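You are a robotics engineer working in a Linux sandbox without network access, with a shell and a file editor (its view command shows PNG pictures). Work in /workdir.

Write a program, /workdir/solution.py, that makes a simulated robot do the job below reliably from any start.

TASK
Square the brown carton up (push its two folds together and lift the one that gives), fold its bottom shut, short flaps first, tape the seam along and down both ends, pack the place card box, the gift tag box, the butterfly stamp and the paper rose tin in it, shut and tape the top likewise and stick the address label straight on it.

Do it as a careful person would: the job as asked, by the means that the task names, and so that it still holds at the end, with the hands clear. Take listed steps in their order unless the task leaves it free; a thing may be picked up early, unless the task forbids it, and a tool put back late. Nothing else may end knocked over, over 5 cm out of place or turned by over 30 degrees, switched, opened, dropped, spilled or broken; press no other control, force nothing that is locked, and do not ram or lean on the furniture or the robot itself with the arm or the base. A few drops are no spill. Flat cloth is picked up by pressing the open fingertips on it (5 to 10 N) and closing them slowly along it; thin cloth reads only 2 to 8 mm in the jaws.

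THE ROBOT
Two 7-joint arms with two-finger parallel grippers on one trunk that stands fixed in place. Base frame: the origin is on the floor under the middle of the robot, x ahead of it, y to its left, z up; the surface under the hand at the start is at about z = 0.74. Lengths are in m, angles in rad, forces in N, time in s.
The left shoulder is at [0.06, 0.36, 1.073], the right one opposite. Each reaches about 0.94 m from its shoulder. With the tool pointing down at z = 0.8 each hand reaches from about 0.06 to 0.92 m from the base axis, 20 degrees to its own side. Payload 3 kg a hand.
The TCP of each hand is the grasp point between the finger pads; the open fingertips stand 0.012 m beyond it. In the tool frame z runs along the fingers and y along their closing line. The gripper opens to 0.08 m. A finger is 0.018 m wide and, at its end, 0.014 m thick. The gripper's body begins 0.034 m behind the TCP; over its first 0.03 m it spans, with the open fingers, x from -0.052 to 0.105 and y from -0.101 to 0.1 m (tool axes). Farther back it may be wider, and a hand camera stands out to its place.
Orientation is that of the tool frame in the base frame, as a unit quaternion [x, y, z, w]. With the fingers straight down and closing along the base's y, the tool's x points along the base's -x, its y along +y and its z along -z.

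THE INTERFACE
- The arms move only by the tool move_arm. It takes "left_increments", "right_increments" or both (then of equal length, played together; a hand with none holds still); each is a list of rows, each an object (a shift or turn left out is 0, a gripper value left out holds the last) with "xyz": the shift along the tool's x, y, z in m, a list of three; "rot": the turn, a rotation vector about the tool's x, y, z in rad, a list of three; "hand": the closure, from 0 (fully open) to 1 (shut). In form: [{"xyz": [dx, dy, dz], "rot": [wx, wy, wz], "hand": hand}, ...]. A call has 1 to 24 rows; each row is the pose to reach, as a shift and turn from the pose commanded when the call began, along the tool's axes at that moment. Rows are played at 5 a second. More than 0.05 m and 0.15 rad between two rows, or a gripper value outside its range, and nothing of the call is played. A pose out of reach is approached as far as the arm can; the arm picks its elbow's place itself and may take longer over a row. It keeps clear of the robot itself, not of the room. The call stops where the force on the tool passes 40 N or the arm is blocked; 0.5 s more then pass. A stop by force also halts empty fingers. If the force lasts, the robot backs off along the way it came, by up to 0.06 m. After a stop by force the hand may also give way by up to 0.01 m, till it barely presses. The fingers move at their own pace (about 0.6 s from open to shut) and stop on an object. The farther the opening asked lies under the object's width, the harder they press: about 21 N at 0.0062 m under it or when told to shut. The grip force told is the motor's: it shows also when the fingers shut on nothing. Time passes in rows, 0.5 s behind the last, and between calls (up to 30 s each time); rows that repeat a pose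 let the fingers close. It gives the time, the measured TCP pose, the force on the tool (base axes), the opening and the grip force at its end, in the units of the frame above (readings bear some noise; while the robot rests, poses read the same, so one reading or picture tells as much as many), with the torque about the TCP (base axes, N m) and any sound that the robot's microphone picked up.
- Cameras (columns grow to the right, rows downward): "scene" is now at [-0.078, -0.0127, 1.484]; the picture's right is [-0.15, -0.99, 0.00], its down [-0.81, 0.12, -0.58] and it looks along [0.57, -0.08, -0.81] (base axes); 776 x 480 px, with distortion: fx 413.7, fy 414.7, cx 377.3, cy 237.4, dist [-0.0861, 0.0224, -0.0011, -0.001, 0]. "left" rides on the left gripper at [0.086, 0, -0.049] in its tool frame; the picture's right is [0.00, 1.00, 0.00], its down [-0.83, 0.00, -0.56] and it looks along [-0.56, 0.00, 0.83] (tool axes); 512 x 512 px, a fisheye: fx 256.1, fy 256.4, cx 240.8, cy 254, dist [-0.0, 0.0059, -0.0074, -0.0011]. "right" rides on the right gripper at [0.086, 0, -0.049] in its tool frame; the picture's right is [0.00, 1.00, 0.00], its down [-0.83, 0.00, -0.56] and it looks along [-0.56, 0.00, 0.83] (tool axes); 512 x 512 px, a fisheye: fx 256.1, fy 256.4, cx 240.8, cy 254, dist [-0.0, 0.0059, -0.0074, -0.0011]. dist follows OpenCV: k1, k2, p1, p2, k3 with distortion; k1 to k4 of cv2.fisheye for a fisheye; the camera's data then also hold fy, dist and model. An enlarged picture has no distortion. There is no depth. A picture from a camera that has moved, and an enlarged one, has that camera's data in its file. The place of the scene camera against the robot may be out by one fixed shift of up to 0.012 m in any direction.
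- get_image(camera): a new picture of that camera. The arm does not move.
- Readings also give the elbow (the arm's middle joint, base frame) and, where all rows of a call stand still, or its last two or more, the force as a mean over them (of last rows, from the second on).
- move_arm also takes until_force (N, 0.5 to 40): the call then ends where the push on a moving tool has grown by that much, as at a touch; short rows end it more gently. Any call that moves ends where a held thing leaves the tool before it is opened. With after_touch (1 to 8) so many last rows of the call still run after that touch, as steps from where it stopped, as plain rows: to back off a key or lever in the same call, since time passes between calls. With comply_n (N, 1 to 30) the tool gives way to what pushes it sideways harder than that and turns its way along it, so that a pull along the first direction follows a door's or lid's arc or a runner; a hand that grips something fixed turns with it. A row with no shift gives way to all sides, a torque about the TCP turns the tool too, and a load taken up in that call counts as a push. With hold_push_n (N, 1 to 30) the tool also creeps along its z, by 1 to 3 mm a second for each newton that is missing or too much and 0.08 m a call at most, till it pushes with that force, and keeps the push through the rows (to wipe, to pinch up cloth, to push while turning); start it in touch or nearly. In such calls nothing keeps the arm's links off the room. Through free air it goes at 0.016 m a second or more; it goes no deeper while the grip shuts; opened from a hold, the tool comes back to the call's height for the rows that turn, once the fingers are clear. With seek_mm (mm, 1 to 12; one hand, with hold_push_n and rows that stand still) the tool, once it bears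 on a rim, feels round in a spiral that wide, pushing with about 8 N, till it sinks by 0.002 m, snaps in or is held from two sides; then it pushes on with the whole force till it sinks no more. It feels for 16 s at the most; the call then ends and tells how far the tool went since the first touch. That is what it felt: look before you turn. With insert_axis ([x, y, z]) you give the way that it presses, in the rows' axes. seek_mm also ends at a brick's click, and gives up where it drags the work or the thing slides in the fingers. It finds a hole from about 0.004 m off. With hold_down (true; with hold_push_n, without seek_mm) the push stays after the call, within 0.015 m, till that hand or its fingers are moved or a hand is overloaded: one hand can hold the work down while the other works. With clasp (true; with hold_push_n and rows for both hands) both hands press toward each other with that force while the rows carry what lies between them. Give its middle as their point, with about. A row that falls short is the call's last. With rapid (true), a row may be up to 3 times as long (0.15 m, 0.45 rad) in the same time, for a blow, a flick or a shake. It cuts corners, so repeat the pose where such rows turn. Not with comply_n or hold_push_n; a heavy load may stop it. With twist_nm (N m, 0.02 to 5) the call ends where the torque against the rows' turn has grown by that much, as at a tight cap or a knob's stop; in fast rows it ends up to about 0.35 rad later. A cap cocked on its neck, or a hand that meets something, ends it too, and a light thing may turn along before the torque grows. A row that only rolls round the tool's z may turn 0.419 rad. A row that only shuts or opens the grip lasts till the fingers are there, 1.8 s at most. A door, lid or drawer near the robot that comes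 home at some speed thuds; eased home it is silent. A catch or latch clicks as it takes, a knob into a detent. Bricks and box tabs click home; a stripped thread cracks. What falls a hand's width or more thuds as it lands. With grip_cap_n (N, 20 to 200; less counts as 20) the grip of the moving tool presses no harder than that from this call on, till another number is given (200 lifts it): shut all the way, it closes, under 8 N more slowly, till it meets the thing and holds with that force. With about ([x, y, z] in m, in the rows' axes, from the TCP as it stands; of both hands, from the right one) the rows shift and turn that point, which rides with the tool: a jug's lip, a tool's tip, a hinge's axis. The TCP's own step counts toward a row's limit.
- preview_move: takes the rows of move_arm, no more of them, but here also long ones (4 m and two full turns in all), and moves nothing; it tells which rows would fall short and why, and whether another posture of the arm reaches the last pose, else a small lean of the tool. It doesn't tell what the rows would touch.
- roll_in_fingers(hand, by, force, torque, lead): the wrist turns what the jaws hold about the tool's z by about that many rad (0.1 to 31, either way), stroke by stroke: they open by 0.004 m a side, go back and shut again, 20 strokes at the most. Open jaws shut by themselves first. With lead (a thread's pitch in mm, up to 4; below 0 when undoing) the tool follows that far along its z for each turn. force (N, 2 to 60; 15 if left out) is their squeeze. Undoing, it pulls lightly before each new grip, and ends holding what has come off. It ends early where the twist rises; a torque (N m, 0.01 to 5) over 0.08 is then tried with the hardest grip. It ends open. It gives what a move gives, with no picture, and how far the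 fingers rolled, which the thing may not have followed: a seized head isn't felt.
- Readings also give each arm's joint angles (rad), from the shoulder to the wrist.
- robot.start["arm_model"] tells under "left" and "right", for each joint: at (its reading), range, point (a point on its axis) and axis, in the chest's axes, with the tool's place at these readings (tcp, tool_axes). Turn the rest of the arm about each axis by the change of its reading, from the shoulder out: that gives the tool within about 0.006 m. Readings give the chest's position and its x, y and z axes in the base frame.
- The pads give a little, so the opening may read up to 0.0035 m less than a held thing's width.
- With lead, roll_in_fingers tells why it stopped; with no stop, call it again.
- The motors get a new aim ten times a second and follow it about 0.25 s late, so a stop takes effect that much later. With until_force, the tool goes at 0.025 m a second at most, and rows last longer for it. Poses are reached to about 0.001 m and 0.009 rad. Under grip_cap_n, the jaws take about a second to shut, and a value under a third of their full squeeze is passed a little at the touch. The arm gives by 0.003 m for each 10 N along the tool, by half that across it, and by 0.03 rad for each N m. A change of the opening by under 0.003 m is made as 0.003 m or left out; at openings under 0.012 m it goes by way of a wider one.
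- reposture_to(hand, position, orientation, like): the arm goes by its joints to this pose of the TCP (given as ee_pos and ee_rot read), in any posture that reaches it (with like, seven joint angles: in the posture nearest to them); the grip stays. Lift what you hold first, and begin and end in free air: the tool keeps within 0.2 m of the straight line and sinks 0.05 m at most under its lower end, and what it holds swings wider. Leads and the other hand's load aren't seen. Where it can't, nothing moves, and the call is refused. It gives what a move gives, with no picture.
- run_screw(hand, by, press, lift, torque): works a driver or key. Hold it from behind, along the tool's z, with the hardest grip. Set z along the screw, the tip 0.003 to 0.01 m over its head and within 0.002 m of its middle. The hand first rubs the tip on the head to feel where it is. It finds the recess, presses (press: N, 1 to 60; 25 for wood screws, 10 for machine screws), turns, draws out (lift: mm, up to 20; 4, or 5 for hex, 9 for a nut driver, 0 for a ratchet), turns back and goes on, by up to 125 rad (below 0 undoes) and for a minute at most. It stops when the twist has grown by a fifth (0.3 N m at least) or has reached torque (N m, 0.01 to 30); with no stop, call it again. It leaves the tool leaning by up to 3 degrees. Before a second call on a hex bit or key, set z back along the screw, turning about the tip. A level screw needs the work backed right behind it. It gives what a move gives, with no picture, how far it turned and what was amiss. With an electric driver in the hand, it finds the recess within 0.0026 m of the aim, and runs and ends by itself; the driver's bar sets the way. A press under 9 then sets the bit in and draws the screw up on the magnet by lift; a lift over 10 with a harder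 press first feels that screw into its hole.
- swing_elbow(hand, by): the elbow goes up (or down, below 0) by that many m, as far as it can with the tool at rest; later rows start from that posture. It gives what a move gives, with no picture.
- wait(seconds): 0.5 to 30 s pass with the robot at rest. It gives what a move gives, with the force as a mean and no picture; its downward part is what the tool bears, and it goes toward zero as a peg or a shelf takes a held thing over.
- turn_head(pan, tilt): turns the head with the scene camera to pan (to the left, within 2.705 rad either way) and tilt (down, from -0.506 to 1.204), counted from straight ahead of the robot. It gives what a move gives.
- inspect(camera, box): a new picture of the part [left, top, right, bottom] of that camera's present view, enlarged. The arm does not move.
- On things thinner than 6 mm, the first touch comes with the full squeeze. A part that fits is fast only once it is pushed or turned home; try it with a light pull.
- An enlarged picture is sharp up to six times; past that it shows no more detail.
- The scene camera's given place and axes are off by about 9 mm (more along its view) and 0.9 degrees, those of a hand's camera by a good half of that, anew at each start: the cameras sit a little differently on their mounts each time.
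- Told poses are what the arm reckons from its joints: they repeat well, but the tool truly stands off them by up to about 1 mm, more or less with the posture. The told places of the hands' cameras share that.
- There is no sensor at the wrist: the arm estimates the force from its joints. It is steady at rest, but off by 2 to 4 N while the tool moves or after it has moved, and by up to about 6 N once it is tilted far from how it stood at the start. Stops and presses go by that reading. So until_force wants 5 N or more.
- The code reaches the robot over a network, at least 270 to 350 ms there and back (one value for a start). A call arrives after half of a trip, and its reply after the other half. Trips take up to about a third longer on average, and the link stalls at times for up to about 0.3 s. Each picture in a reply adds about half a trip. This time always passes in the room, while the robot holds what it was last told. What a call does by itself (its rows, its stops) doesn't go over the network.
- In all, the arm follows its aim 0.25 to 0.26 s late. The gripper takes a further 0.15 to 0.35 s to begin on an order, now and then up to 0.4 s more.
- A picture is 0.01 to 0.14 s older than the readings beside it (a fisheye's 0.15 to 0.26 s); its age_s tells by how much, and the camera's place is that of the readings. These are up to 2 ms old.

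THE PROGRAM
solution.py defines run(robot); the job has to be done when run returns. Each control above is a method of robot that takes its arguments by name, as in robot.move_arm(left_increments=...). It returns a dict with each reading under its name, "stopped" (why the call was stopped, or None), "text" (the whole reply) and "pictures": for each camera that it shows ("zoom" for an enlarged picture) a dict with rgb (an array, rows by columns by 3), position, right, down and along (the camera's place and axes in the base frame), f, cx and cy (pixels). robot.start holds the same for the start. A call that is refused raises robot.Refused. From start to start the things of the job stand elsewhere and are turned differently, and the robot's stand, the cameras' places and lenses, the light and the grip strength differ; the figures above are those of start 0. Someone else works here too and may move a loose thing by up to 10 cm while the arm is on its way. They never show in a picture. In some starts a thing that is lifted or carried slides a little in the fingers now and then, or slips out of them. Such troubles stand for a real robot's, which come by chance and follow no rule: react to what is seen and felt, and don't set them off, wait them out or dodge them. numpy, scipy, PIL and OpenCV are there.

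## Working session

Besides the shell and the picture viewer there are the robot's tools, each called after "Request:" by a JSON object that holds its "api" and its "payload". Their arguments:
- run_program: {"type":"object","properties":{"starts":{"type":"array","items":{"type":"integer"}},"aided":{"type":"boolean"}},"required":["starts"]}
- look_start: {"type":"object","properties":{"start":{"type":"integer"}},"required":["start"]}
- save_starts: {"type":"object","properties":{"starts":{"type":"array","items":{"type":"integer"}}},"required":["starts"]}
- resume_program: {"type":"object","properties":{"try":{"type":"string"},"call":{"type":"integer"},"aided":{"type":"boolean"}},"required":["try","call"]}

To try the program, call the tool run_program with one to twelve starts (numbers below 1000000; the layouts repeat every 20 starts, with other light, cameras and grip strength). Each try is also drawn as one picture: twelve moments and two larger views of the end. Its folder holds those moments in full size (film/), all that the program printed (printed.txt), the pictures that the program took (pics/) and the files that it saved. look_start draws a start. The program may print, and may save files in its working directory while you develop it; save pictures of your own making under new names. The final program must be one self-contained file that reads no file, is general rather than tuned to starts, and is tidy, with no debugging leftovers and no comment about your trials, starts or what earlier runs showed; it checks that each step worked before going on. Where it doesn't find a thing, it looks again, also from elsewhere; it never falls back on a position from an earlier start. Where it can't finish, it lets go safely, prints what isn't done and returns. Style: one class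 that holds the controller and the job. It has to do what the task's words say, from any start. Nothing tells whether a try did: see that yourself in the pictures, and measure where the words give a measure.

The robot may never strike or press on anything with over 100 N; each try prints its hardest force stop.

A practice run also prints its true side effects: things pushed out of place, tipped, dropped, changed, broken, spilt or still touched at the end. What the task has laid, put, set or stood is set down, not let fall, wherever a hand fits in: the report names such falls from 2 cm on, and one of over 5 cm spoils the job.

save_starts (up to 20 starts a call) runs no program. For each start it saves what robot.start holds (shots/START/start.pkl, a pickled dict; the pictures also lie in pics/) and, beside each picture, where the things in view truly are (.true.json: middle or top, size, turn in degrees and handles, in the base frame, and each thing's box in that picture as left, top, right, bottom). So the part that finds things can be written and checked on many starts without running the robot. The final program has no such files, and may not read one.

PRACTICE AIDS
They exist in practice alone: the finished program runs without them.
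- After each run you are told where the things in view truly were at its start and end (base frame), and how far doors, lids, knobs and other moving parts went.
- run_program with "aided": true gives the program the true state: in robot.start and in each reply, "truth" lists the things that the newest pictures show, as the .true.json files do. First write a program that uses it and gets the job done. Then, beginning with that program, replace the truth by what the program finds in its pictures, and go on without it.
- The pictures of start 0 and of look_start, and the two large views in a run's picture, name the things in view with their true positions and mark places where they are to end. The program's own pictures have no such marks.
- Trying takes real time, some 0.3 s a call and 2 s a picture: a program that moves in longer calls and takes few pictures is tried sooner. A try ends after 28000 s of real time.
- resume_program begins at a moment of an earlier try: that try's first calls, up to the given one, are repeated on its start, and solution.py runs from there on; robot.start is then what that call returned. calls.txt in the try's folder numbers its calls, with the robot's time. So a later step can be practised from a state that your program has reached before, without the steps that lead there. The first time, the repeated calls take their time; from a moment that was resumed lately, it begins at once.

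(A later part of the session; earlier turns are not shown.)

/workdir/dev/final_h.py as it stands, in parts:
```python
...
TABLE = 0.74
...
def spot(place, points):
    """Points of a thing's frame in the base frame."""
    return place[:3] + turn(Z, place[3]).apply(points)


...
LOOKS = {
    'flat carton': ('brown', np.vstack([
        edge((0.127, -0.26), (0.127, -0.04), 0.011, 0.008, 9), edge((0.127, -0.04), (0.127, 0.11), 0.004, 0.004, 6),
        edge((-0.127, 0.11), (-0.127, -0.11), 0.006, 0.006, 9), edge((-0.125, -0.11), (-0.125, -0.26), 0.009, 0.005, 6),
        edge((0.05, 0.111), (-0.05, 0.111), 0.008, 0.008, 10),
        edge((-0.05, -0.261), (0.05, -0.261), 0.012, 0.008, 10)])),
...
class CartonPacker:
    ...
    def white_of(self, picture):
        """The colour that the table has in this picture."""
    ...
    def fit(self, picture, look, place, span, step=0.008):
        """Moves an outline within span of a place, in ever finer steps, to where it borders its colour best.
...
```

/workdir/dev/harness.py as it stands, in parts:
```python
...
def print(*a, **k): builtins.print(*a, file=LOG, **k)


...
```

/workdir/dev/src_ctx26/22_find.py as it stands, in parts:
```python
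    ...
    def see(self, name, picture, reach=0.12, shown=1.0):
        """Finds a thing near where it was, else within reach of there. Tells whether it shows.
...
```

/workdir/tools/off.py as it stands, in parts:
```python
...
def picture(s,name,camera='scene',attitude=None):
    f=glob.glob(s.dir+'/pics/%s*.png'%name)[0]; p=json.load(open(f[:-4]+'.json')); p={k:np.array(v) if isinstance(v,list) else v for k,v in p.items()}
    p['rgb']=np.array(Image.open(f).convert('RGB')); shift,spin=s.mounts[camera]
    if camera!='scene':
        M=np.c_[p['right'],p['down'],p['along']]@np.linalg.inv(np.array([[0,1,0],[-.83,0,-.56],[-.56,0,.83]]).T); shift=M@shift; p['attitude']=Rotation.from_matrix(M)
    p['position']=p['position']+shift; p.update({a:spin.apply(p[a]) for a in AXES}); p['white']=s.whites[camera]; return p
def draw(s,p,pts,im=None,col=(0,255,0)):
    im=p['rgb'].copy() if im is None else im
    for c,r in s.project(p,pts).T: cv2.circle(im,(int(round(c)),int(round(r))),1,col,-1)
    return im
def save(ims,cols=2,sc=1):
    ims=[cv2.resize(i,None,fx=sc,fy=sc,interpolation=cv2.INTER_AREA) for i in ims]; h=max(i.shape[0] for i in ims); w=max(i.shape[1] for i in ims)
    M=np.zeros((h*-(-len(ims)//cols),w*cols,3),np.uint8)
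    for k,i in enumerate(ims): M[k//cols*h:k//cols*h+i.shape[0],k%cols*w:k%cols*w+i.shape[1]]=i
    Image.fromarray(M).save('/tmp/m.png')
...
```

View /workdir/runs/157_start387/film.png

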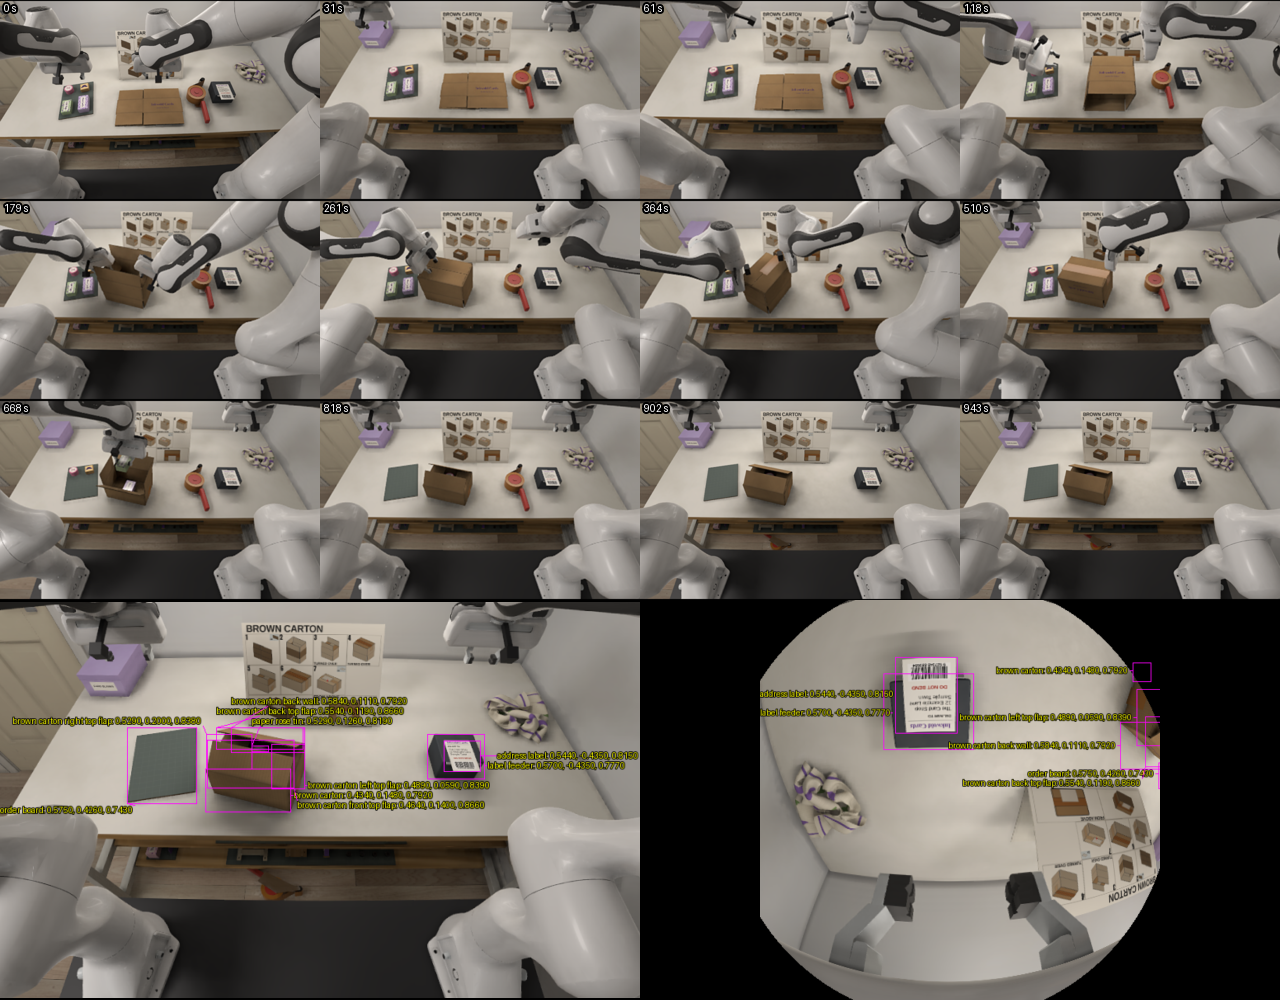

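View /workdir/runs/157_start389/film.png

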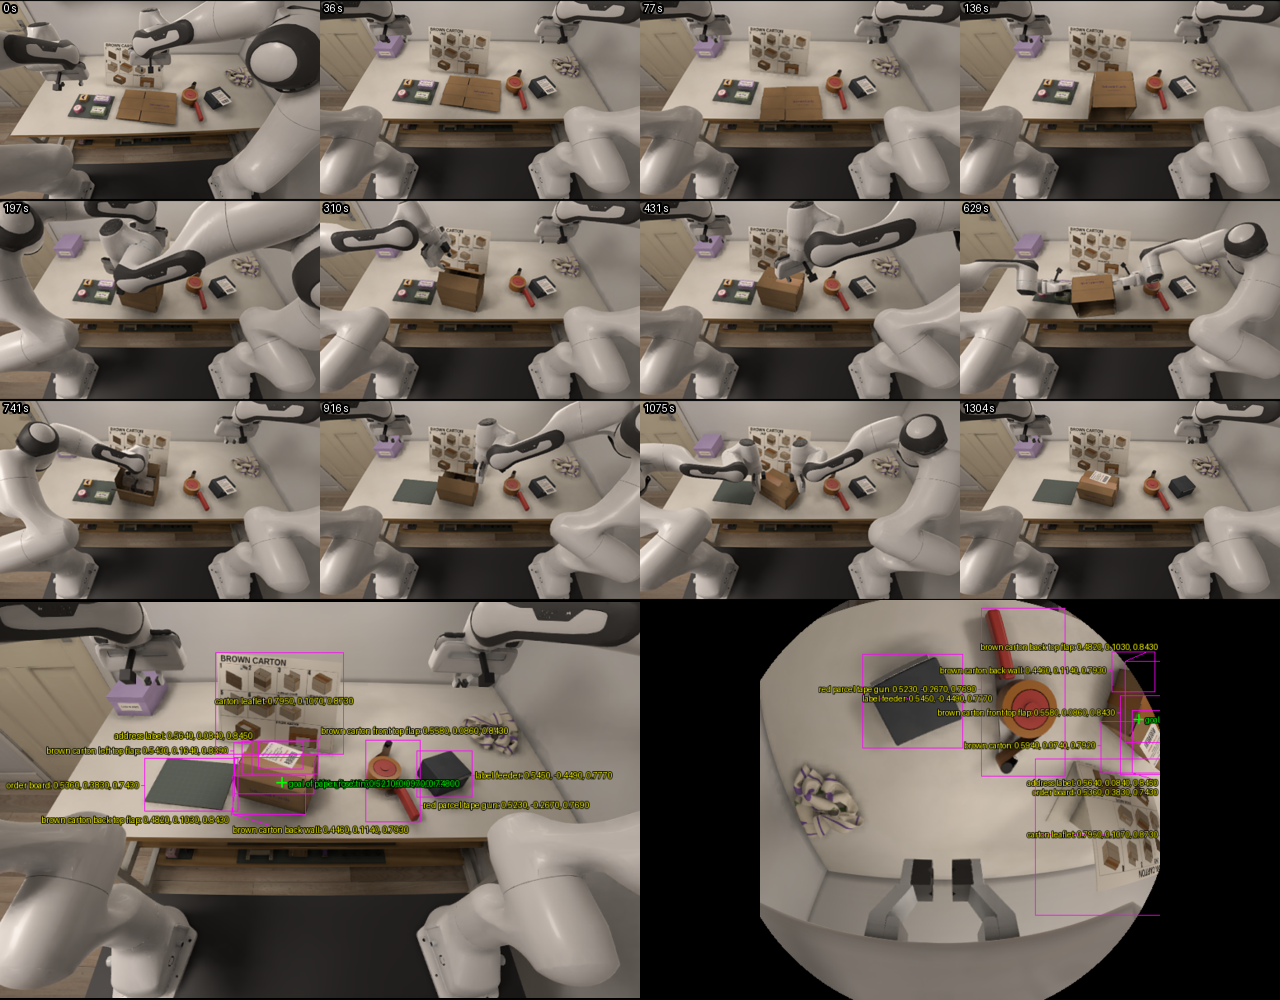

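```bash
cd /workdir && for s in 389 384 388 385; do ls runs/157_start$s/pics/*.png | tail -n 16 | xargs -n1 basename | tr '\n' ' '; echo; done; grep -n "def approach" -A26 src/*.py; grep -n "def at_label" -A16 src/*.py; grep -n "def on_label" -A10 src/*.py; grep -n "LABEL_PLACE\|^FEEDER" src/00_head.py; cat tools/mont.py; cat tools/off.py
```

```text
549_zoom.png 551_right.png 557_zoom.png 560_zoom.png 563_right.png 566_right.png 605_right.png 608_zoom.png 609_zoom.png 610_zoom.png 613_right.png 619_zoom.png 622_zoom.png 637_zoom.png 651_zoom.png 652_zoom.png 
508_zoom.png 510_right.png 516_zoom.png 519_zoom.png 522_right.png 526_right.png 559_right.png 562_zoom.png 563_zoom.png 564_zoom.png 566_right.png 575_zoom.png 577_zoom.png 594_zoom.png 609_zoom.png 610_zoom.png 
504_right.png 510_zoom.png 513_zoom.png 516_right.png 520_right.png 557_right.png 561_zoom.png 562_zoom.png 563_zoom.png 566_right.png 569_right.png 575_zoom.png 578_zoom.png 594_zoom.png 609_zoom.png 610_zoom.png 
505_zoom.png 508_zoom.png 511_right.png 514_right.png 546_right.png 549_zoom.png 550_zoom.png 552_right.png 556_right.png 563_zoom.png 566_left.png 573_zoom.png 576_zoom.png 591_zoom.png 605_zoom.png 606_zoom.png 
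src/40_carton.py:17:    def approach(self, name, step, height, gap, onward=()):
src/40_carton.py-18-        """Hovers over a thing and looks whether it is still there; if not, finds it anew and comes again."""
src/40_carton.py-19-        hidden = False
src/40_carton.py-20-        for _ in range(4):
src/40_carton.py-21-            place = self.places[name]
src/40_carton.py-22-            self.hover(place, step, height, gap, onward)
src/40_carton.py-23-            shows = self.see(name, self.look('scene', place), shown=0.5)
src/40_carton.py-24-            if apart(self.places[name], place) < 0.014 and (shows or hidden):
src/40_carton.py-25-                self.places[name] = place
src/40_carton.py-26-                return place
src/40_carton.py-27-            self.rest()
src/40_carton.py-28-            self.places[name] = place
src/40_carton.py-29-            hidden = apart(self.find(name), place) < 0.014
src/40_carton.py-30-        raise RuntimeError(f'the {name} does not stay in one place')
src/40_carton.py-31-
src/40_carton.py-32-    def squaring_place(self, things, tolerance=0.0):
src/40_carton.py-33-        """Where the hands have most room and reach to square the carton up, and that room.
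src/40_carton.py-34-
src/40_carton.py-35-        It is the carton's own place if that nearly does."""
src/40_carton.py-36-        place = self.places['flat carton']
src/40_carton.py-37-        places = self.grid(place, np.arange(-10, 11) * 0.01, np.arange(-16, 17) * 0.005, np.arange(-9, 10) * 5)
src/40_carton.py-38-        hands = self.swept(self.squaring())
src/40_carton.py-39-        whole, walls = block(*BULK['flat carton'][0][:4], 0, count=10), block(-0.07, 0.07, -0.26, 0.11, 0, count=3)
src/40_carton.py-40-        room = np.min([self.room(hands, places, things), self.room_to_slide(whole, place, places, things),
src/40_carton.py-41-                       self.room(self.beads(walls), places, ['table edge'])], axis=0)
src/40_carton.py-42-        strain = (np.maximum(np.abs(places[:, 3] - 4) - 14, 0) / 500
src/40_carton.py-43-                  + np.maximum(np.abs(places[:, 0] - 0.51) - 0.09, 0) / 4
src/30_poses.py:123:    def at_label(hand, along, height):
src/30_poses.py-124-        """The fingertips over the label's middle line, slanting so that they close across its faces.
src/30_poses.py-125-
src/30_poses.py-126-        The hand comes in askew, which keeps its wrist off the right shoulder."""
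src/30_poses.py-127-        attitude = turn(Y, 55) * turn(Z, -30) * frame(X, -Y)
src/30_poses.py-128-        return {hand: bring(TIP - 0.007 * X, (along, 0, FEEDER + height), attitude)}
src/30_poses.py-129-
src/30_poses.py-130-    @staticmethod
src/30_poses.py-131-    def on_label(hand, along, height, tilt=0):
src/30_poses.py-132-        """The fingertips on the label's middle line, the hand leaning out over its free end."""
src/30_poses.py-133-        return {hand: bring(TIP, (along, 0, FEEDER + height), turn(Y, tilt) * frame(-Z, X))}
src/30_poses.py-134-
src/30_poses.py-135-    def with_roller(self, along, height, lean):
src/30_poses.py-136-        """The right hand with the gun's roller over the seam, at a distance right of the middle."""
src/30_poses.py-137-        gun = turn(X, lean) * Rotation.from_matrix(np.c_[-Z, Y, X])
src/30_poses.py-138-        point, attitude = self.at_gun(*GUN_HELD)['right']
src/30_poses.py-139-        return {'right': ((0, -along, height) + gun.apply(point - ROLLER), gun * attitude)}
src/30_poses.py:131:    def on_label(hand, along, height, tilt=0):
src/30_poses.py-132-        """The fingertips on the label's middle line, the hand leaning out over its free end."""
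src/30_poses.py-133-        return {hand: bring(TIP, (along, 0, FEEDER + height), turn(Y, tilt) * frame(-Z, X))}
src/30_poses.py-134-
src/30_poses.py-135-    def with_roller(self, along, height, lean):
src/30_poses.py-136-        """The right hand with the gun's roller over the seam, at a distance right of the middle."""
src/30_poses.py-137-        gun = turn(X, lean) * Rotation.from_matrix(np.c_[-Z, Y, X])
src/30_poses.py-138-        point, attitude = self.at_gun(*GUN_HELD)['right']
src/30_poses.py-139-        return {'right': ((0, -along, height) + gun.apply(point - ROLLER), gun * attitude)}
src/30_poses.py-140-
25:FEEDER = 0.075  # how high the label lies in its own frame
266:LABEL_PLACE = np.array([0.038, 0, UPRIGHT + LID - FEEDER, 90])
import sys
from PIL import Image, ImageDraw
# usage: mont.py out cols scale files...
out=sys.argv[1]; cols=int(sys.argv[2]); sc=float(sys.argv[3]); fs=sys.argv[4:]
ims=[Image.open(f).convert('RGB') for f in fs]
ims=[i.resize((int(i.width*sc),int(i.height*sc)),Image.LANCZOS) if sc!=1 else i for i in ims]
w=max(i.width for i in ims); h=max(i.height for i in ims)
rows=(len(ims)+cols-1)//cols
M=Image.new('RGB',(w*cols,h*rows))
for k,(i,f) in enumerate(zip(ims,fs)):
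    ImageDraw.Draw(i).text((3,3),f.split('/')[-1],fill=(255,0,255))
    M.paste(i,(w*(k%cols),h*(k//cols)))
M.save(out)
import sys,glob,json,pickle,time
from PIL import Image
exec(''.join(open(f).read() for f in sorted(glob.glob('/workdir/src/*.py'))))
np.set_printoptions(precision=3,suppress=True,linewidth=200)
def packer(run,stage):
    s=CartonPacker.__new__(CartonPacker); s.held={}; s.shapes=[]; s.dir=glob.glob('/workdir/runs/%s*'%run)[0]
    d,_,s.truth=pickle.load(open(s.dir+'/state_%s.pkl'%stage,'rb')); s.__dict__.update(d); return s
def picture(s,name,camera='scene',attitude=None):
    f=glob.glob(s.dir+'/pics/%s*.png'%name)[0]; p=json.load(open(f[:-4]+'.json')); p={k:np.array(v) if isinstance(v,list) else v for k,v in p.items()}
    p['rgb']=np.array(Image.open(f).convert('RGB')); shift,spin=s.mounts[camera]
    if camera!='scene':
        M=np.c_[p['right'],p['down'],p['along']]@np.linalg.inv(np.array([[0,1,0],[-.83,0,-.56],[-.56,0,.83]]).T); shift=M@shift; p['attitude']=Rotation.from_matrix(M)
    p['position']=p['position']+shift; p.update({a:spin.apply(p[a]) for a in AXES}); p['white']=s.whites[camera]; return p
def draw(s,p,pts,im=None,col=(0,255,0)):
    im=p['rgb'].copy() if im is None else im
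    for c,r in s.project(p,pts).T: cv2.circle(im,(int(round(c)),int(round(r))),1,col,-1)
    return im
def save(ims,cols=2,sc=1):
    ims=[cv2.resize(i,None,fx=sc,fy=sc,interpolation=cv2.INTER_AREA) for i in ims]; h=max(i.shape[0] for i in ims); w=max(i.shape[1] for i in ims)
    M=np.zeros((h*-(-len(ims)//cols),w*cols,3),np.uint8)
    for k,i in enumerate(ims): M[k//cols*h:k//cols*h+i.shape[0],k%cols*w:k%cols*w+i.shape[1]]=i
    Image.fromarray(M).save('/tmp/m.png')
def fk(arms,h,q):
    arm=arms[h]; spin,shift,pts=np.eye(3),np.array([0,0,1.073]),[]
    for point,axis,a in zip(arm['point'],arm['axis'],np.array(q)-arm['at']):
        pts.append(shift+spin@point); spin=spin@Rotation.from_rotvec(a*unit(axis)).as_matrix(); shift=pts[-1]-spin@point
    return shift+spin@arm['tcp'],Rotation.from_matrix(spin@np.transpose(arm['tool_axes'])),np.array(pts)
```

```bash
cd /workdir && P=runs/157_start389/pics; Q=runs/157_start388/pics; R=runs/157_start384/pics; python3 - <<'E'
from PIL import Image, ImageDraw
P='/workdir/runs/157_start%s/pics/%s_zoom.png'
fs=[P%(389,k) for k in (619,622,637,652)]+[P%(388,k) for k in (575,578,594,610)]+[P%(384,k) for k in (575,577,594,610)]
M=Image.new('RGB',(4*400,3*330))
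for k,f in enumerate(fs):
    i=Image.open(f).convert('RGB'); print(i.size,end=' '); i=i.resize((400,330),Image.LANCZOS); ImageDraw.Draw(i).text((3,3),f[-25:],fill=(255,0,255)); M.paste(i,(k%4*400,k//4*330))
M.save('/tmp/m.png')
E
sed -n 1,38p src/20_see.py; sed -n 72,100p src/20_see.py
```

```text
(776, 481) (776, 481) (776, 481) (776, 481) (776, 481) (776, 481) (776, 481) (776, 481) (776, 481) (776, 481) (776, 481) (776, 481)     # ------------------------------------------------------------------ seeing

    @staticmethod
    def project(picture, points):
        """Columns and rows at which points of the base frame show."""
        rays = points - picture['position']
        x, y, z = (rays @ picture[axis] for axis in AXES)
        k = picture.get('dist')
        if picture.get('model') == 'fisheye':
            r = np.hypot(x, y) + 1e-9
            t = np.arctan2(r, z)
            t2 = t * t
            gain = t * (1 + t2 * (k[0] + t2 * (k[1] + t2 * (k[2] + t2 * k[3])))) / r
            x, y = x * gain, y * gain
        else:
            x, y = x / np.maximum(z, 1e-3), y / np.maximum(z, 1e-3)
            if k is not None:
                r2 = np.minimum(x * x + y * y, 2.0)
                gain = 1 + r2 * (k[0] + r2 * (k[1] + r2 * k[4]))
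                x, y = (x * gain + 2 * k[2] * x * y + k[3] * (r2 + 2 * x * x),
                        y * gain + k[2] * (r2 + 2 * y * y) + 2 * k[3] * x * y)
        return np.array([picture['cx'] + picture['f'] * x, picture['cy'] + picture.get('fy', picture['f']) * y])

    def sample(self, picture, image, points):
        columns, rows = self.project(picture, points)
        return map_coordinates(image, [rows, columns], order=1, mode='nearest')

    def white_of(self, picture):
        """The colour that the table has in this picture."""
        grid = np.array([[x, y, TABLE] for x in np.arange(0.35, 0.85, 0.01) for y in np.arange(-0.7, 0.7, 0.01)])
        columns, rows = np.round(self.project(picture, grid)).astype(int)
        height, width = picture['rgb'].shape[:2]
        seen = (columns >= 0) & (columns < width) & (rows >= 0) & (rows < height)
        pixels = picture['rgb'][rows[seen], columns[seen]].astype(np.float32)
        pixels = pixels[(pixels.max(1) < 252) & (pixels.min(1) > 0.72 * pixels.max(1))]
        return np.median(pixels[pixels.sum(1) >= np.median(pixels.sum(1))], axis=0)

    @staticmethod
            return np.clip(rise, -1, 1)

        def scores(places, depth):
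            return np.hstack([rises(*part, places, depth) for part in parts]).mean(1)

        while step > 0.0002:
            steps = np.array([step, step, step, np.degrees(step / radius)])
            axes = [np.arange(-n, n + 1) * s for n, s in zip(np.ceil(span / steps - 1e-6), steps)]
            places = place + np.stack(np.meshgrid(*axes), -1).reshape(-1, 4)
            batches = np.array_split(places, len(places) // BATCH + 1)
            depths = {max(0.8 * step, pixel), max(0.8 * step, slack)}
            totals = np.concatenate([sum(scores(batch, depth) for depth in depths) for batch in batches])
            place = places[totals.argmax()]
            span, step = np.where(span > 0, 1.5 * steps, 0), step / 2
        return place, scores(place[None], max(0.003, 2 * pixel))[0]
```

View /tmp/m.png

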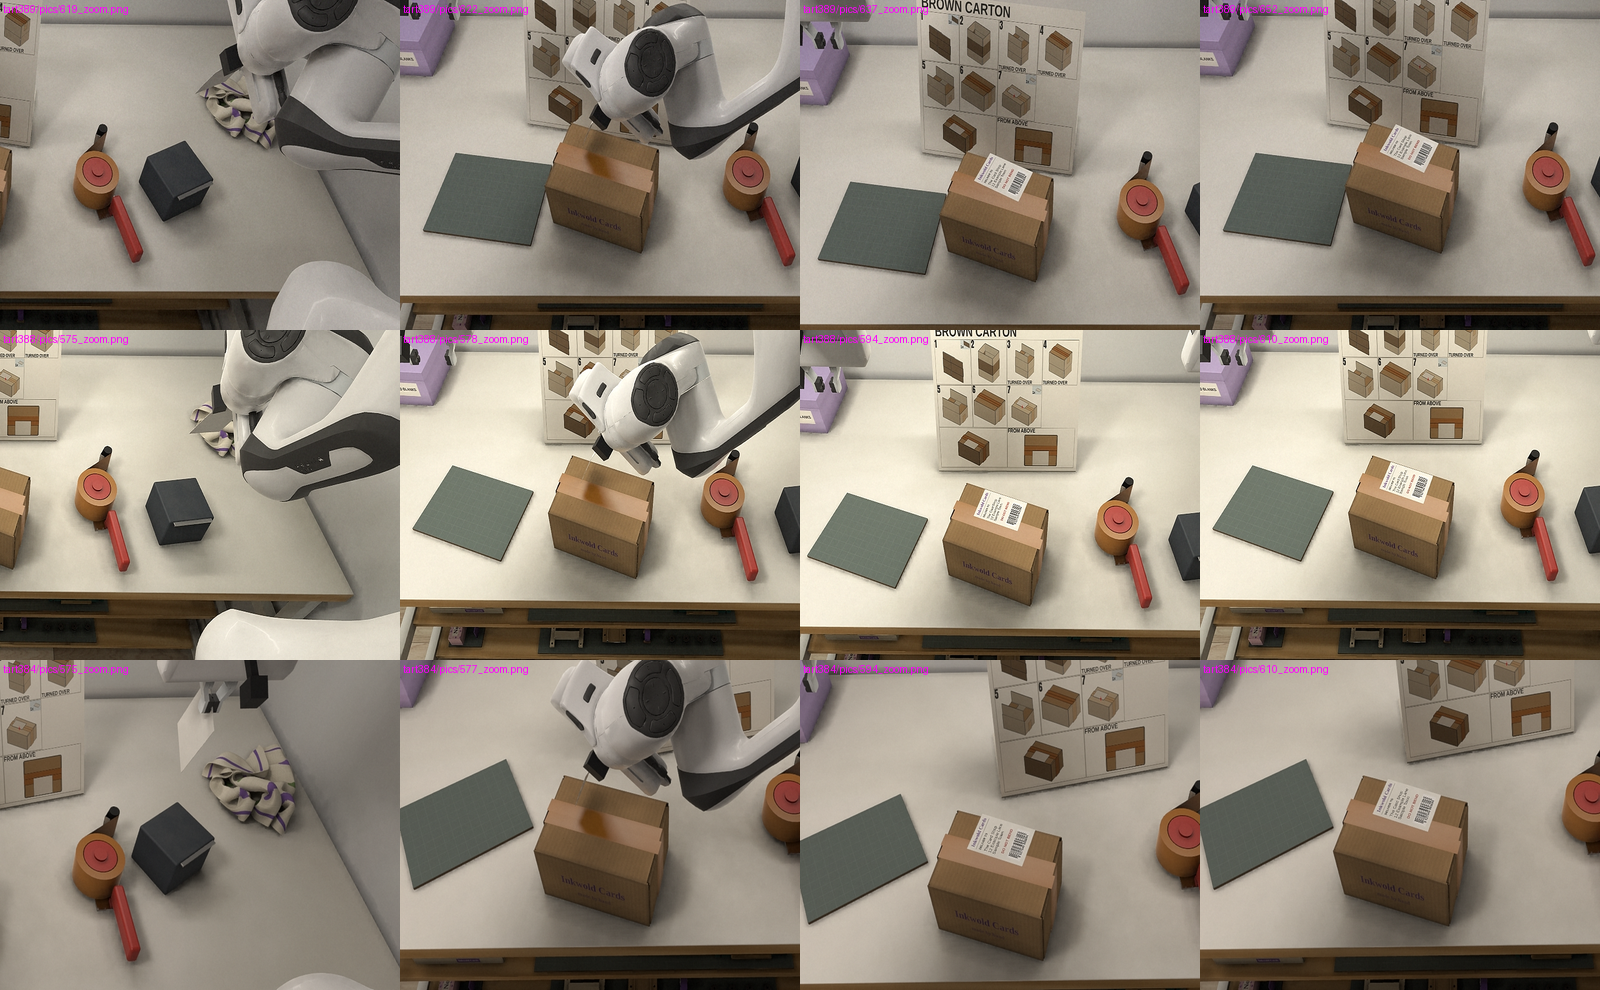

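```bash
cd /workdir && cat > /tmp/lab.py <<'E'
exec(open('/workdir/tools/off.py').read())
ims=[]
for st,n,tr in ((389,'613_right',(0.521,-0.459,-68)),(384,'566_right',(0.627,-0.475,-59)),(388,'569_right',(0.521,-0.468,-83)),(388,'566_right',(0.521,-0.468,-83))):
    s=CartonPacker.__new__(CartonPacker); s.dir='/workdir/runs/157_start%d'%st; s.places={}; s.held={}
    s.mounts={c:(np.zeros(3),Rotation.identity()) for c in('scene','right','left')}; s.whites={'right':np.ones(3),'scene':np.ones(3)}
    p=picture(s,n,'right'); p['white']=s.white_of(p)
    pl=np.array([tr[0],tr[1],TABLE,tr[2]+90.])
    for d in (-12,-6,0,6,12):
        s.places['label']=pl+(0,0,0,d); ok=s.see('label',p); print(st,d,ok,s.places['label']-pl, s.fit(p,LOOKS['label'],s.places['label'],(0.001,0.001,0,0.1),0.0005)[1])
    ims.append(draw(s,p,spot(s.places['label'],LOOKS['label'][1][:,:3])))
save(ims,4,0.8)
E
python3 /tmp/lab.py; sed -n 1,33p src/22_find.py; sed -n 62,200p src/22_find.py
```

```text
389 -12 True [0.005 0.002 0.    0.549] 0.84331113
389 -6 True [0.005 0.002 0.    0.414] 0.84202904
389 0 True [0.005 0.002 0.    0.558] 0.84318143
389 6 True [0.005 0.002 0.    0.423] 0.8418999
389 12 True [0.005 0.002 0.    0.567] 0.8430519
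384 -12 True [-0.007 -0.005  0.     0.828] 0.663967
384 -6 True [-0.007 -0.004  0.     0.693] 0.6641726
384 0 True [-0.007 -0.005  0.     0.837] 0.66396236
384 6 True [-0.007 -0.004  0.     0.702] 0.6641564
384 12 True [-0.007 -0.005  0.     0.845] 0.66394854
388 -12 True [-0.001 -0.004  0.    -0.288] 0.79320407
388 -6 True [-0.001 -0.004  0.    -0.423] 0.7916527
388 0 True [-0.001 -0.004  0.    -0.279] 0.7930452
388 6 True [-0.001 -0.004  0.    -0.414] 0.7914987
388 12 True [-0.001 -0.004  0.    -0.27 ] 0.7928868
388 -12 True [-0.001 -0.004  0.    -0.288] 0.7681828
388 -6 True [-0.001 -0.004  0.    -0.423] 0.76655626
388 0 True [-0.001 -0.004  0.    -0.279] 0.7680185
388 6 True [-0.001 -0.004  0.    -0.414] 0.76639223
388 12 True [-0.001 -0.004  0.    -0.27 ] 0.76785415
    def look(self, camera, near=None):
        """A picture with its camera's place put right; the scene camera's is enlarged if a place is given."""
        if near is None:
            picture = dict(self.call('get_image', camera=camera)['pictures'][camera])
        else:
            columns, rows = self.project(self.scene, near[:3] + 0.1 * Z)
            height, width = self.scene['rgb'].shape[:2]
            left, top = int(np.clip(columns - 150, 0, width - 300)), int(np.clip(rows - 110, 0, height - 220))
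            box = [left, top, left + 300, top + 220]
            picture = dict(self.call('inspect', camera=camera, box=box)['pictures']['zoom'])
        shift, spin = self.mounts[camera]
        picture['position'] = picture['position'] + (self.pose(camera)[1].apply(shift) if camera in SIDE else shift)
        picture.update({axis: spin.apply(picture[axis]) for axis in AXES})
        if camera not in self.whites:
            self.whites[camera] = self.white_of(picture)
        picture['white'] = self.whites[camera]
        if camera == 'scene' and near is None:
            self.scene = picture
        return picture

    def silhouette(self, picture, corners):
        """The outline that the carton shows in a picture if it has these corners."""
        place, rows = self.places['carton'], []
        eye = turn(Z, -place[3]).apply(picture['position'] - place[:3])
        pixels = np.float32(self.project(picture, spot(place, corners)).T)
        ring = corners[cv2.convexHull(pixels, returnPoints=False).ravel()]
        for start, end in zip(ring, np.roll(ring, -1, axis=0)):
            normal = unit(np.cross(end - start, start - eye))
            normal *= np.sign(normal @ (start - corners.mean(0)))
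            count = int(np.linalg.norm(end - start) / 0.012)
            rows += [[*point, *normal, 0] for point in np.linspace(start, end, count + 2)[1:-1]]
        return 'brown', np.array(rows)


    def find(self, name):
        """Finds a thing with the scene camera, and failing that with the hands drawn aside or from above."""
        if self.see(name, self.look('scene', self.places[name])):
            return self.places[name]
        self.rest()
        if not self.see(name, self.look('scene'), 0.2):
            hand = 'left' if self.places[name][1] > 0.05 else 'right'
            self.move(shifted(self.view(hand, name), 0.12 * Z))
            shows = self.see(name, self.look(hand), 0.2)
            self.rest()
            if not shows:
                raise RuntimeError(f'the {name} is not to be seen')
        return self.places[name]

    def lie(self, picture, reach, step):
        """Finds the stray thing within reach, on the table or on the board. Tells which look fits, and how well."""
        fits = {name: self.fit(picture, LOOKS[name], self.places[self.stray],
                               (reach, reach, 0, 180 if self.stray == 'gun' else turned), step)
                for name, (turned, _) in SEARCH.items() if name.endswith(self.stray)}
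        odds = {'gun': 0.15, f'upended {self.stray}': -0.04}  # the gun's whole hub shows only if it lies right side up
        name = max(fits, key=lambda name: fits[name][1] + odds.get(name, 0))
        place = self.places[name] = self.places[self.stray] = fits[name][0]
        place[2] = TABLE + BOARD * (self.on_board(place[None])[0] > 0)
        return name, fits[name][1]

    def fallen_gun(self):
        """Finds the fallen gun and topples it if it stands on its roll. Tells which way up it lies."""
        for _ in range(4):
            name, _ = self.lie(self.look('scene'), 0.3, 0.012)
            if self.room(self.beads(LOOKS[name][1]), self.find(name)[None], ['table edge'])[0] < -0.15:
                raise RuntimeError('the gun has fallen off the table')
            if name != 'tipped gun':
                return name
            self.topple_gun()
        raise RuntimeError('the gun does not lie flat')

    def find_stray(self):
        """Finds what has slipped out of a hand and puts it right, so that it can be gripped again."""
        if self.stray == 'gun':
            self.right_gun(self.fallen_gun())
        else:
            self.find_good()
        self.stray = None

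    def calibrate_hand(self, hand, earlier):
        """Finds how a hand's camera sits on its mount from the open fingers' pads, which stay dark in two pictures."""
        picture, (point, attitude) = self.look(hand), self.pose(hand)
        picture['rgb'] = np.maximum(picture['rgb'], earlier['rgb'])
        picture.update({axis: attitude.inv().apply(picture[axis]) for axis in AXES},
                       position=attitude.inv().apply(picture['position'] - point))
        place, score = self.fit(picture, LOOKS['finger pads'], np.zeros(4), (0.014, 0.011, 0.014, 0), 0.001)
        if score < 0.6:
            raise RuntimeError(f'the {hand} finger pads do not show')
        self.mounts[hand] = (self.mounts[hand][0] - place[:3], Rotation.identity())

    def calibrate_scene(self, names):
        """Shifts and turns the scene camera until it shows these things where the hands' cameras found them."""
        picture, true, shown = self.look('scene'), [], []
        for name in names:
            place, score = self.fit(picture, LOOKS[name], self.places[name], (0.04, 0.04, 0, 3), 0.005)
            if score >= SEARCH[name][1]:
                points = LOOKS[name][1][::4, :3] if name not in GOODS else [(0, 0, GOODS[name][2])] * 3
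                true.append(spot(self.places[name], points))
                shown.append(self.project(picture, spot(place, points)))

        def misses(mount):
            moved = {**picture, **{axis: Rotation.from_rotvec(mount[3:]).apply(picture[axis]) for axis in AXES},
                     'position': picture['position'] + mount[:3]}
            return np.append(self.project(moved, np.vstack(true)) - np.hstack(shown), mount / 0.012)

        mount = least_squares(misses, np.zeros(6), x_scale=0.01, loss='soft_l1').x
        self.mounts['scene'] = (mount[:3], Rotation.from_rotvec(mount[3:]))

    def sweep(self):
        """Finds all things in one picture of the scene, each where it belongs beside the flat carton."""
        picture, missing = self.look('scene'), []
        self.places['flat carton'] = np.array([0.5, 0.1, TABLE, 0])
        for name, beside, offset, reach in (
                ('flat carton', 'flat carton', (0, 0, 0), 0.3), ('gun', 'flat carton', (-0.05, -0.38, 0), 0.2),
                ('feeder', 'flat carton', (0, -0.56, 0), 0.22), ('board', 'flat carton', (0.07, 0.33, 0), 0.2),
                ('leaflet', 'flat carton', (0.24, -0.05, 0), 0.16), ('table edge', 'flat carton', (-0.17, 0, 0), 0.1),
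                *((name, 'board', (0, 0, BOARD), 0.2) for name in GOODS)):
            self.places[name] = np.append(self.places[beside][:3] + offset, 0)
            if not self.see(name, picture, reach):
                missing.append(name)
        self.places['label'] = max((self.fit(picture, LOOKS['label'], self.places['feeder'] + (0, 0, 0, quarter),
                                             (0.02, 0.02, 0, 12), 0.005) for quarter in (-90, 0, 90)),
                                   key=lambda found: found[1])[0]
        return missing

    def survey(self):
        """Finds all things from afar, measures them from close by and calibrates the cameras."""
        self.call('turn_head', pan=0.0, tilt=0.95)
        self.rest()
        missing = self.sweep()
        for name in missing:
            self.find(name)
        earlier = {hand: self.look(hand) for hand in SIDE}
        views = {**self.view('left', 'board'), **self.view('right', 'gun')}
        self.move({hand: (np.append(point[:2], 1.08), DOWN) for hand, (point, _) in views.items()}, views, gap=0.08)
        measured = []
        for hand, names in (('left', ('board', *GOODS)), ('right', ('gun', 'label'))):
            self.calibrate_hand(hand, earlier[hand])
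            picture = self.look(hand)
            measured += [name for name in names if self.see(name, picture, 0.12)]
        self.move(shifted(views, 0.1 * Z), self.view('right', 'flat carton'))
        if self.see('flat carton', self.look('right')):
            measured.append('flat carton')
        self.rest()
        self.calibrate_scene(measured)
        picture = self.look('scene')
        for name in set(self.places) - set(measured):
            self.see(name, picture, 0.04)
        self.places['feeder'] = self.places['label']
        beyond = (0.6, self.places['feeder'][1] - 0.42, TABLE, 0)
        self.wall = self.fit(picture, LOOKS['wall'], beyond, (0, 0.13, 0, 2), 0.005)[0][1]
        self.gun_home = self.gun_left = self.places['gun']
```

View /tmp/m.png

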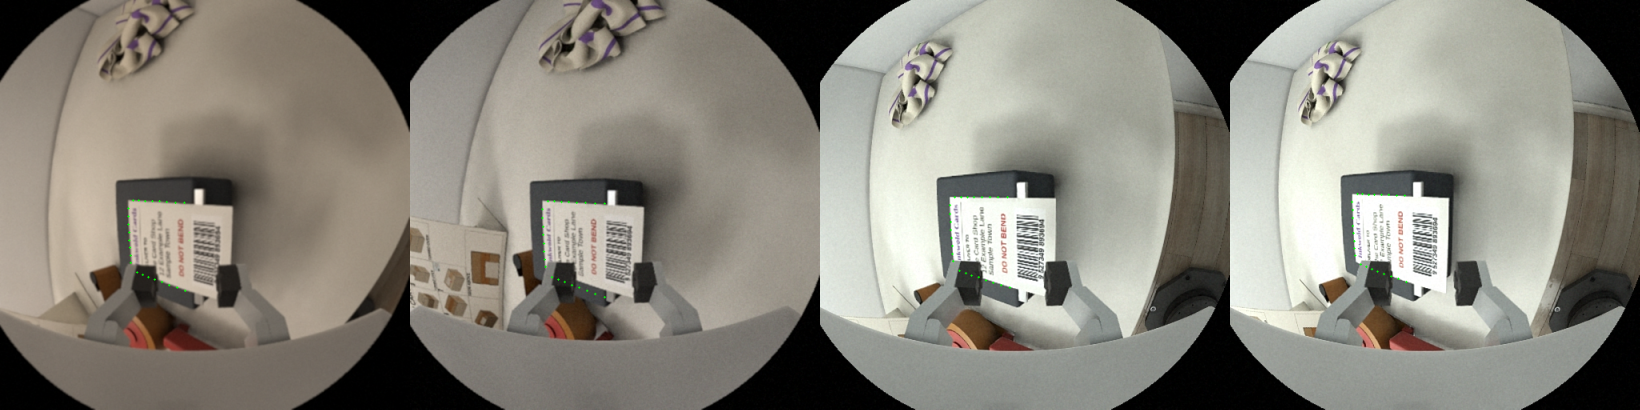

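```bash
cd /workdir && sed -n 376,412p runs/157_start387/calls.txt | tr '\n' ';'; echo; cat src/10_move.py | sed -n 1,235p
```

```text
376 811.5 s move_arm;377 813.9 s reposture_to;378 818.2 s reposture_to;379 819.2 s move_arm;380 819.5 s inspect;381 823.6 s move_arm;382 823.9 s get_image;383 826.4 s move_arm;384 828.2 s reposture_to;385 829.2 s move_arm;386 833.6 s move_arm;387 833.9 s inspect;388 836.0 s move_arm;389 839.0 s move_arm;390 839.4 s inspect;391 844.4 s reposture_to;392 846.6 s move_arm;393 846.9 s get_image;394 848.3 s move_arm;395 850.7 s move_arm;396 851.0 s get_image;397 853.4 s move_arm;398 855.4 s move_arm;399 859.0 s move_arm;400 861.2 s reposture_to;401 863.0 s move_arm;402 864.6 s move_arm;403 865.6 s move_arm;404 866.6 s move_arm;405 867.6 s move_arm;406 872.4 s move_arm;407 877.5 s move_arm;408 879.3 s move_arm;409 881.3 s move_arm;410 883.7 s move_arm;411 886.6 s reposture_to;412 892.1 s reposture_to;
class CartonPacker:
    def __init__(self, robot):
        self.robot = robot
        self.state = dict(robot.start)
        self.arms = robot.start['arm_model']
        self.aim = {hand: self.pose(hand) for hand in SIDE}
        self.places = {}
        self.whites = {}
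        self.mounts = {camera: (np.zeros(3), Rotation.identity()) for camera in ('scene', *SIDE)}
        self.opened = False  # whether the flat carton has been bent open
        self.shapes = []  # those that the carton may have by now
        self.outsets = {hand: self.joints(hand) for hand in SIDE}  # the postures in which the last steps began
        self.jams = []  # outsets from which a hand fell short in the present action
        self.held = {}  # what each hand carries or holds down
        self.stray = None  # what has slipped out of a hand and is not found yet
        self.scene = None
        self.wall = None  # the y at which the table ends at the wall on the right
        self.gun_home = self.gun_left = None  # where the gun belongs, and where the hand last left it
        self.lowering = None  # the steps that lay the gun down when it hangs from the hand

    # ------------------------------------------------------------------ moving

    def call(self, control, **arguments):
        try:
            reply = getattr(self.robot, control)(**arguments)
        except self.robot.Refused as refusal:
            raise RuntimeError(f'{control} was refused: {refusal}') from refusal
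        self.state.update(reply)
        return reply

    def pose(self, hand):
        return np.array(self.state[f'{hand}_ee_pos']), Rotation.from_quat(self.state[f'{hand}_ee_rot'])

    def force(self, hand):
        return np.array(self.state[f'{hand}_force'])

    def gap(self, hand):
        return self.state[f'{hand}_finger_gap']

    def joints(self, hand):
        return np.array([self.state[f'{hand}_joint angles']])

    def arrived(self, hand):
        """Whether the hand is at its aim, allowing for how far the arm gives under load."""
        (point, attitude), (aim, aimed) = self.pose(hand), self.aim[hand]
        return (np.linalg.norm(point - aim) < 0.006 + np.linalg.norm(self.force(hand)) / 2200
                and (attitude.inv() * aimed).magnitude() < 0.08)

    def increments(self, hands, steps, **closure):
        """Steps as the robot takes them: from the present aim and along the tool's axes."""
        rows = {}
        for hand in hands:
            origin, back = self.aim[hand][0], self.aim[hand][1].inv()
            rows[f'{hand}_increments'] = [
                {'xyz': back.apply(step[hand][0] - origin).tolist(), 'rot': (back * step[hand][1]).as_rotvec().tolist(),
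                 **closure} for step in steps if hand in step]
        return rows

    def move(self, *steps, pace=0.045, gap=None, dwell=0, roughly=False, **options):
        """Goes through the steps in straight lines, pace m a row.

        Returns False if until_force ended it or if, going roughly, a hand fell short."""
        hands = [hand for hand in SIDE if any(hand in step for step in steps)]
        rows = rows_through({hand: self.aim[hand] for hand in hands}, steps, pace)
        rows += rows[-1:] * dwell
        closure = {} if gap is None else {'hand': 1 - gap / 0.08}
        for first in range(0, len(rows), 24):
            batch = rows[first:first + 24]
            stopped = self.call('move_arm', **self.increments(hands, batch, **closure), **options)['stopped'] or ''
            self.aim.update(batch[-1])
            short = [hand for hand in hands if not self.arrived(hand)]
            if stopped or short:
                self.aim.update({hand: self.pose(hand) for hand in SIDE if hand in hands or f'{hand} hand' in stopped})
            self.check_loads(stopped)
            if 'left the tool' in stopped:  # it was only brushed, not carried
                row = int(re.search(r'row (\d+)', stopped)[1])
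                return self.move(*rows[first + row - 1:], pace=pace, gap=gap, roughly=roughly, **options)
            if 'until_force' in options if stopped else short and roughly:
                return False
            if stopped or short:
                self.jams += [(hand, self.outsets[hand]) for hand in short]
                raise RuntimeError(stopped or f'the {short[0]} hand fell short of its pose')
        return True

    def check_loads(self, stopped):
        """Raises if the gun or one of the goods has slipped in or out of a hand, and notes where that was."""
        widths = {'gun': HANDLE, **{name: size[1] for name, size in GOODS.items()}}
        for hand, name in list(self.held.items()):
            gone = 'left the tool' in stopped and f'{hand} hand' in stopped
            if name == 'gun' and self.gap(hand) > HANDLE + 0.006:
                self.held[hand] = 'wedged gun'
                raise RuntimeError('the gun has slipped askew in the fingers')
            if name in widths and (gone or self.gap(hand) < widths[name] - 0.008):
                self.lose(hand, name)
                raise RuntimeError(f'the {name} slipped out of the {hand} hand')

    def lose(self, hand, name):
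        del self.held[hand]
        self.stray, self.lowering = name, None
        self.places[name] = np.append(self.pose(hand)[0][:2], (TABLE, 0))

    def shift(self, hands, by, **options):
        return self.move(shifted({hand: self.aim[hand] for hand in hands}, by), **options)

    def grip(self, hand, gap, **options):
        self.move({hand: self.aim[hand]}, gap=gap, dwell=3, **options)

    def press(self, hand, direction, force, most):
        """Goes on along a direction until the hand is pushed back with that force or the work gives way.

        Tells how far it went."""
        free, gone, given = self.force(hand), 0.0, 0.0
        while (missing := force - (free - self.force(hand)) @ direction) > 0 and given < 0.0025:
            if gone > most:
                raise RuntimeError(f'the {hand} hand found nothing to press on')
            stride = np.clip(missing / 2200, 0.0008, 0.003)
            self.shift([hand], stride * direction)
            gone, given = gone + stride, given + stride * (missing < force / 2)
        return gone

    def repose(self, hand, pose, like):
        """Goes through free air by the joints, into the posture nearest to the given one. Tells whether it can."""
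        try:
            reply = self.robot.reposture_to(hand=hand, position=pose[0].tolist(),
                                            orientation=pose[1].as_quat().tolist(), like=list(like))
        except self.robot.Refused:
            return False
        self.state.update(reply)
        self.aim[hand] = self.pose(hand)
        self.check_loads(reply['stopped'] or '')
        if reply['stopped']:
            raise RuntimeError(reply['stopped'])
        return True

    def repose_by_halves(self, hand, pose, like):
        """Goes into a posture by way of the one halfway there, unless the tool sinks or swings far for that."""
        halfway, ends = (self.joints(hand) + like) / 2, np.array([self.aim[hand][0], pose[0]])
        _, _, (point,), attitude = self.chain(hand, halfway)
        return (point[2] > ends[:, 2].min() - 0.02 and np.linalg.norm(point - ends.mean(0)) < 0.25
                and self.repose(hand, (point, attitude[0]), halfway[0]) and self.repose(hand, pose, like))

    def chain(self, hand, joints):
        """For rows of joint angles: a point on each joint's axis, the axes, the TCP and the tool's attitude."""
        arm, spin, shift, points, axes = self.arms[hand], np.eye(3), np.array(self.state['chest position']), [], []
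        for point, axis, angles in zip(arm['point'], arm['axis'], (joints - arm['at']).T):
            points.append(shift + spin @ point)
            axes.append(spin @ unit(axis))
            spin = spin @ Rotation.from_rotvec(np.outer(angles, unit(axis))).as_matrix()
            shift = points[-1] - spin @ point
        return points, axes, shift + spin @ arm['tcp'], Rotation.from_matrix(spin @ np.transpose(arm['tool_axes']))

    def toward(self, hand, joints, pose):
        """Brings rows of joint angles nearer to a pose by the least change, as the robot does.

        Also tells what leeway each had: at the joints' limits, to keep the elbow up and out of view, to keep the
        arm off the wall on its right, between the bulges of its forearm and its shoulder, and, for taping, to keep
        the shoulder from turning over."""
        (points, axes, tcp, attitude), side = self.chain(hand, joints), SIDE[hand]
        miss = np.c_[pose[0] - tcp, (pose[1] * attitude.inv()).as_rotvec()]
        slopes = np.stack([np.hstack(np.broadcast_arrays(np.cross(axis, tcp - point), axis))
                           for point, axis in zip(points, axes)], 1)
        change = (slopes @ np.linalg.solve(slopes.swapaxes(1, 2) @ slopes + 1e-4 * np.eye(6), miss[..., None]))[..., 0]
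        (low, high), elbow = np.transpose(self.arms[hand]['range']), points[3]
        forearm = points[5] + axes[4] * ((elbow - points[5]) * axes[4]).sum(1, keepdims=True)
        bulges = np.min([np.linalg.norm(points[5] - side * 0.09 * axes[5] - points[1] + out * axes[1], axis=1)
                         for out in (-0.075, 0.075)], axis=0)
        leeway = np.c_[joints - low, high - joints, 3 * (side * elbow[:, 1] - 0.15), 3 * (elbow[:, 2] - 1),
                       6 * (np.minimum(elbow[:, 1] - 0.015, forearm[:, 1]) - self.wall - 0.01), 6 * (bulges - 0.13),
                       joints[:, 1] + (0.6 if self.held.get('left') == 'flaps' else 9),
                       1 - 20 * np.linalg.norm(miss, axis=1)]
        return joints + change / np.maximum(np.abs(change).max(1, keepdims=True) / 0.5, 1), leeway

    def strain(self, hand, joints, pose, steps):
        """How near the arm comes to its limits on its way from a pose through the steps, for each posture to start in.

        Each limit that it reaches counts as 1; those that it passes count more, and so does a jam from that posture.
        As the arm may swing its elbow a little otherwise, the postures on either side count too."""
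        jammed = sum(np.abs(joints - outset).max(1) < 0.5 for other, outset in self.jams if other == hand)
        least, joints = np.inf, np.vstack([joints + swing * np.eye(7)[2] for swing in (-0.2, 0, 0.2)])
        for row in rows_through({hand: pose}, steps):
            joints, leeway = self.toward(hand, self.toward(hand, joints, row[hand])[0], row[hand])
            least = np.minimum(least, leeway)
        strain = (np.exp(-np.maximum(least, 0) / LEEWAY) - np.minimum(least, 0) / LEEWAY).sum(1)
        return np.average(np.minimum(strain, 12).reshape(3, -1), axis=0, weights=(1, 4, 1)) + 2 * jammed

    def prepare(self, hand, pose, steps, most=np.inf):
        """Goes to a pose in another posture if the arm has too little leeway to take the steps from there as it is.

        No joint turns by more than most for that."""
        self.outsets[hand] = self.joints(hand)
        as_it_is = self.strain(hand, self.joints(hand), self.aim[hand], [{hand: pose}, *steps])[0]
        if as_it_is < 0.2:
            return
        low, high = np.clip(np.transpose(self.arms[hand]['range']), self.joints(hand) - most, self.joints(hand) + most)
        postures = np.random.default_rng(0).uniform(low, high, (400, 7))
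        for _ in range(25):
            postures, leeway = self.toward(hand, np.clip(postures, low, high), pose)
        postures = postures[(leeway.min(1) > 0) & (leeway[:, -1] > 0.9)]
        if not len(postures):
            return
        strain = self.strain(hand, postures, pose, [{hand: pose}, *steps])
        strain += 0.02 * np.abs(postures - self.joints(hand)).sum(1) + (postures[:, 1] < -0.6)  # shoulder turned over
        better = []
        while strain.min() < as_it_is - 0.05:
            better.append(postures[strain.argmin()])
            strain[np.abs(postures - better[-1]).max(1) < 0.5] = np.inf
        if (any(self.repose(hand, pose, posture) for posture in better)
                or as_it_is > 2.5 and any(self.repose_by_halves(hand, pose, posture) for posture in better)):
            self.outsets[hand] = self.joints(hand)

    def carry(self, hand, *steps):
        """Takes a load through the steps, if need be with the elbow swung or from higher up in another posture."""
        self.prepare(hand, self.aim[hand], steps, most=0.8)
        if self.strain(hand, self.joints(hand), self.aim[hand], steps)[0] > 2.5:
            self.rise([hand], 1.15)
            self.prepare(hand, overhead(steps[0], 1.15)[hand], steps)
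        self.move(steps[0], *steps)

    def rise(self, hands, height=1.05):
        low = {hand: self.aim[hand] for hand in hands if self.aim[hand][0][2] < height - 0.005}
        if low and not self.move(overhead(low, height), roughly=True):
            if min(self.aim[hand][0][2] for hand in low) < height - 0.06:
                raise RuntimeError('a hand cannot be raised')

    def rest(self, hands=tuple(SIDE)):
        """Takes the hands that hold at most the label up and aside, out of the scene camera's view of the work."""
        hands = [hand for hand in hands if self.held.get(hand) in (None, 'label')]
        if not hands:
            return
        homes = {hand: (np.array([0.6, 0.4 * SIDE[hand], 1.08]), DOWN) for hand in hands}
        raised = overhead({hand: self.aim[hand] for hand in hands}, 1.08)
        parted = {hand: (point + SIDE[hand] * np.clip(0.25 - SIDE[hand] * point[1], 0, 0.1) * Y, attitude)
                  for hand, (point, attitude) in raised.items()}
        self.move(raised, raised, parted, roughly=True)
        for hand in hands:
```

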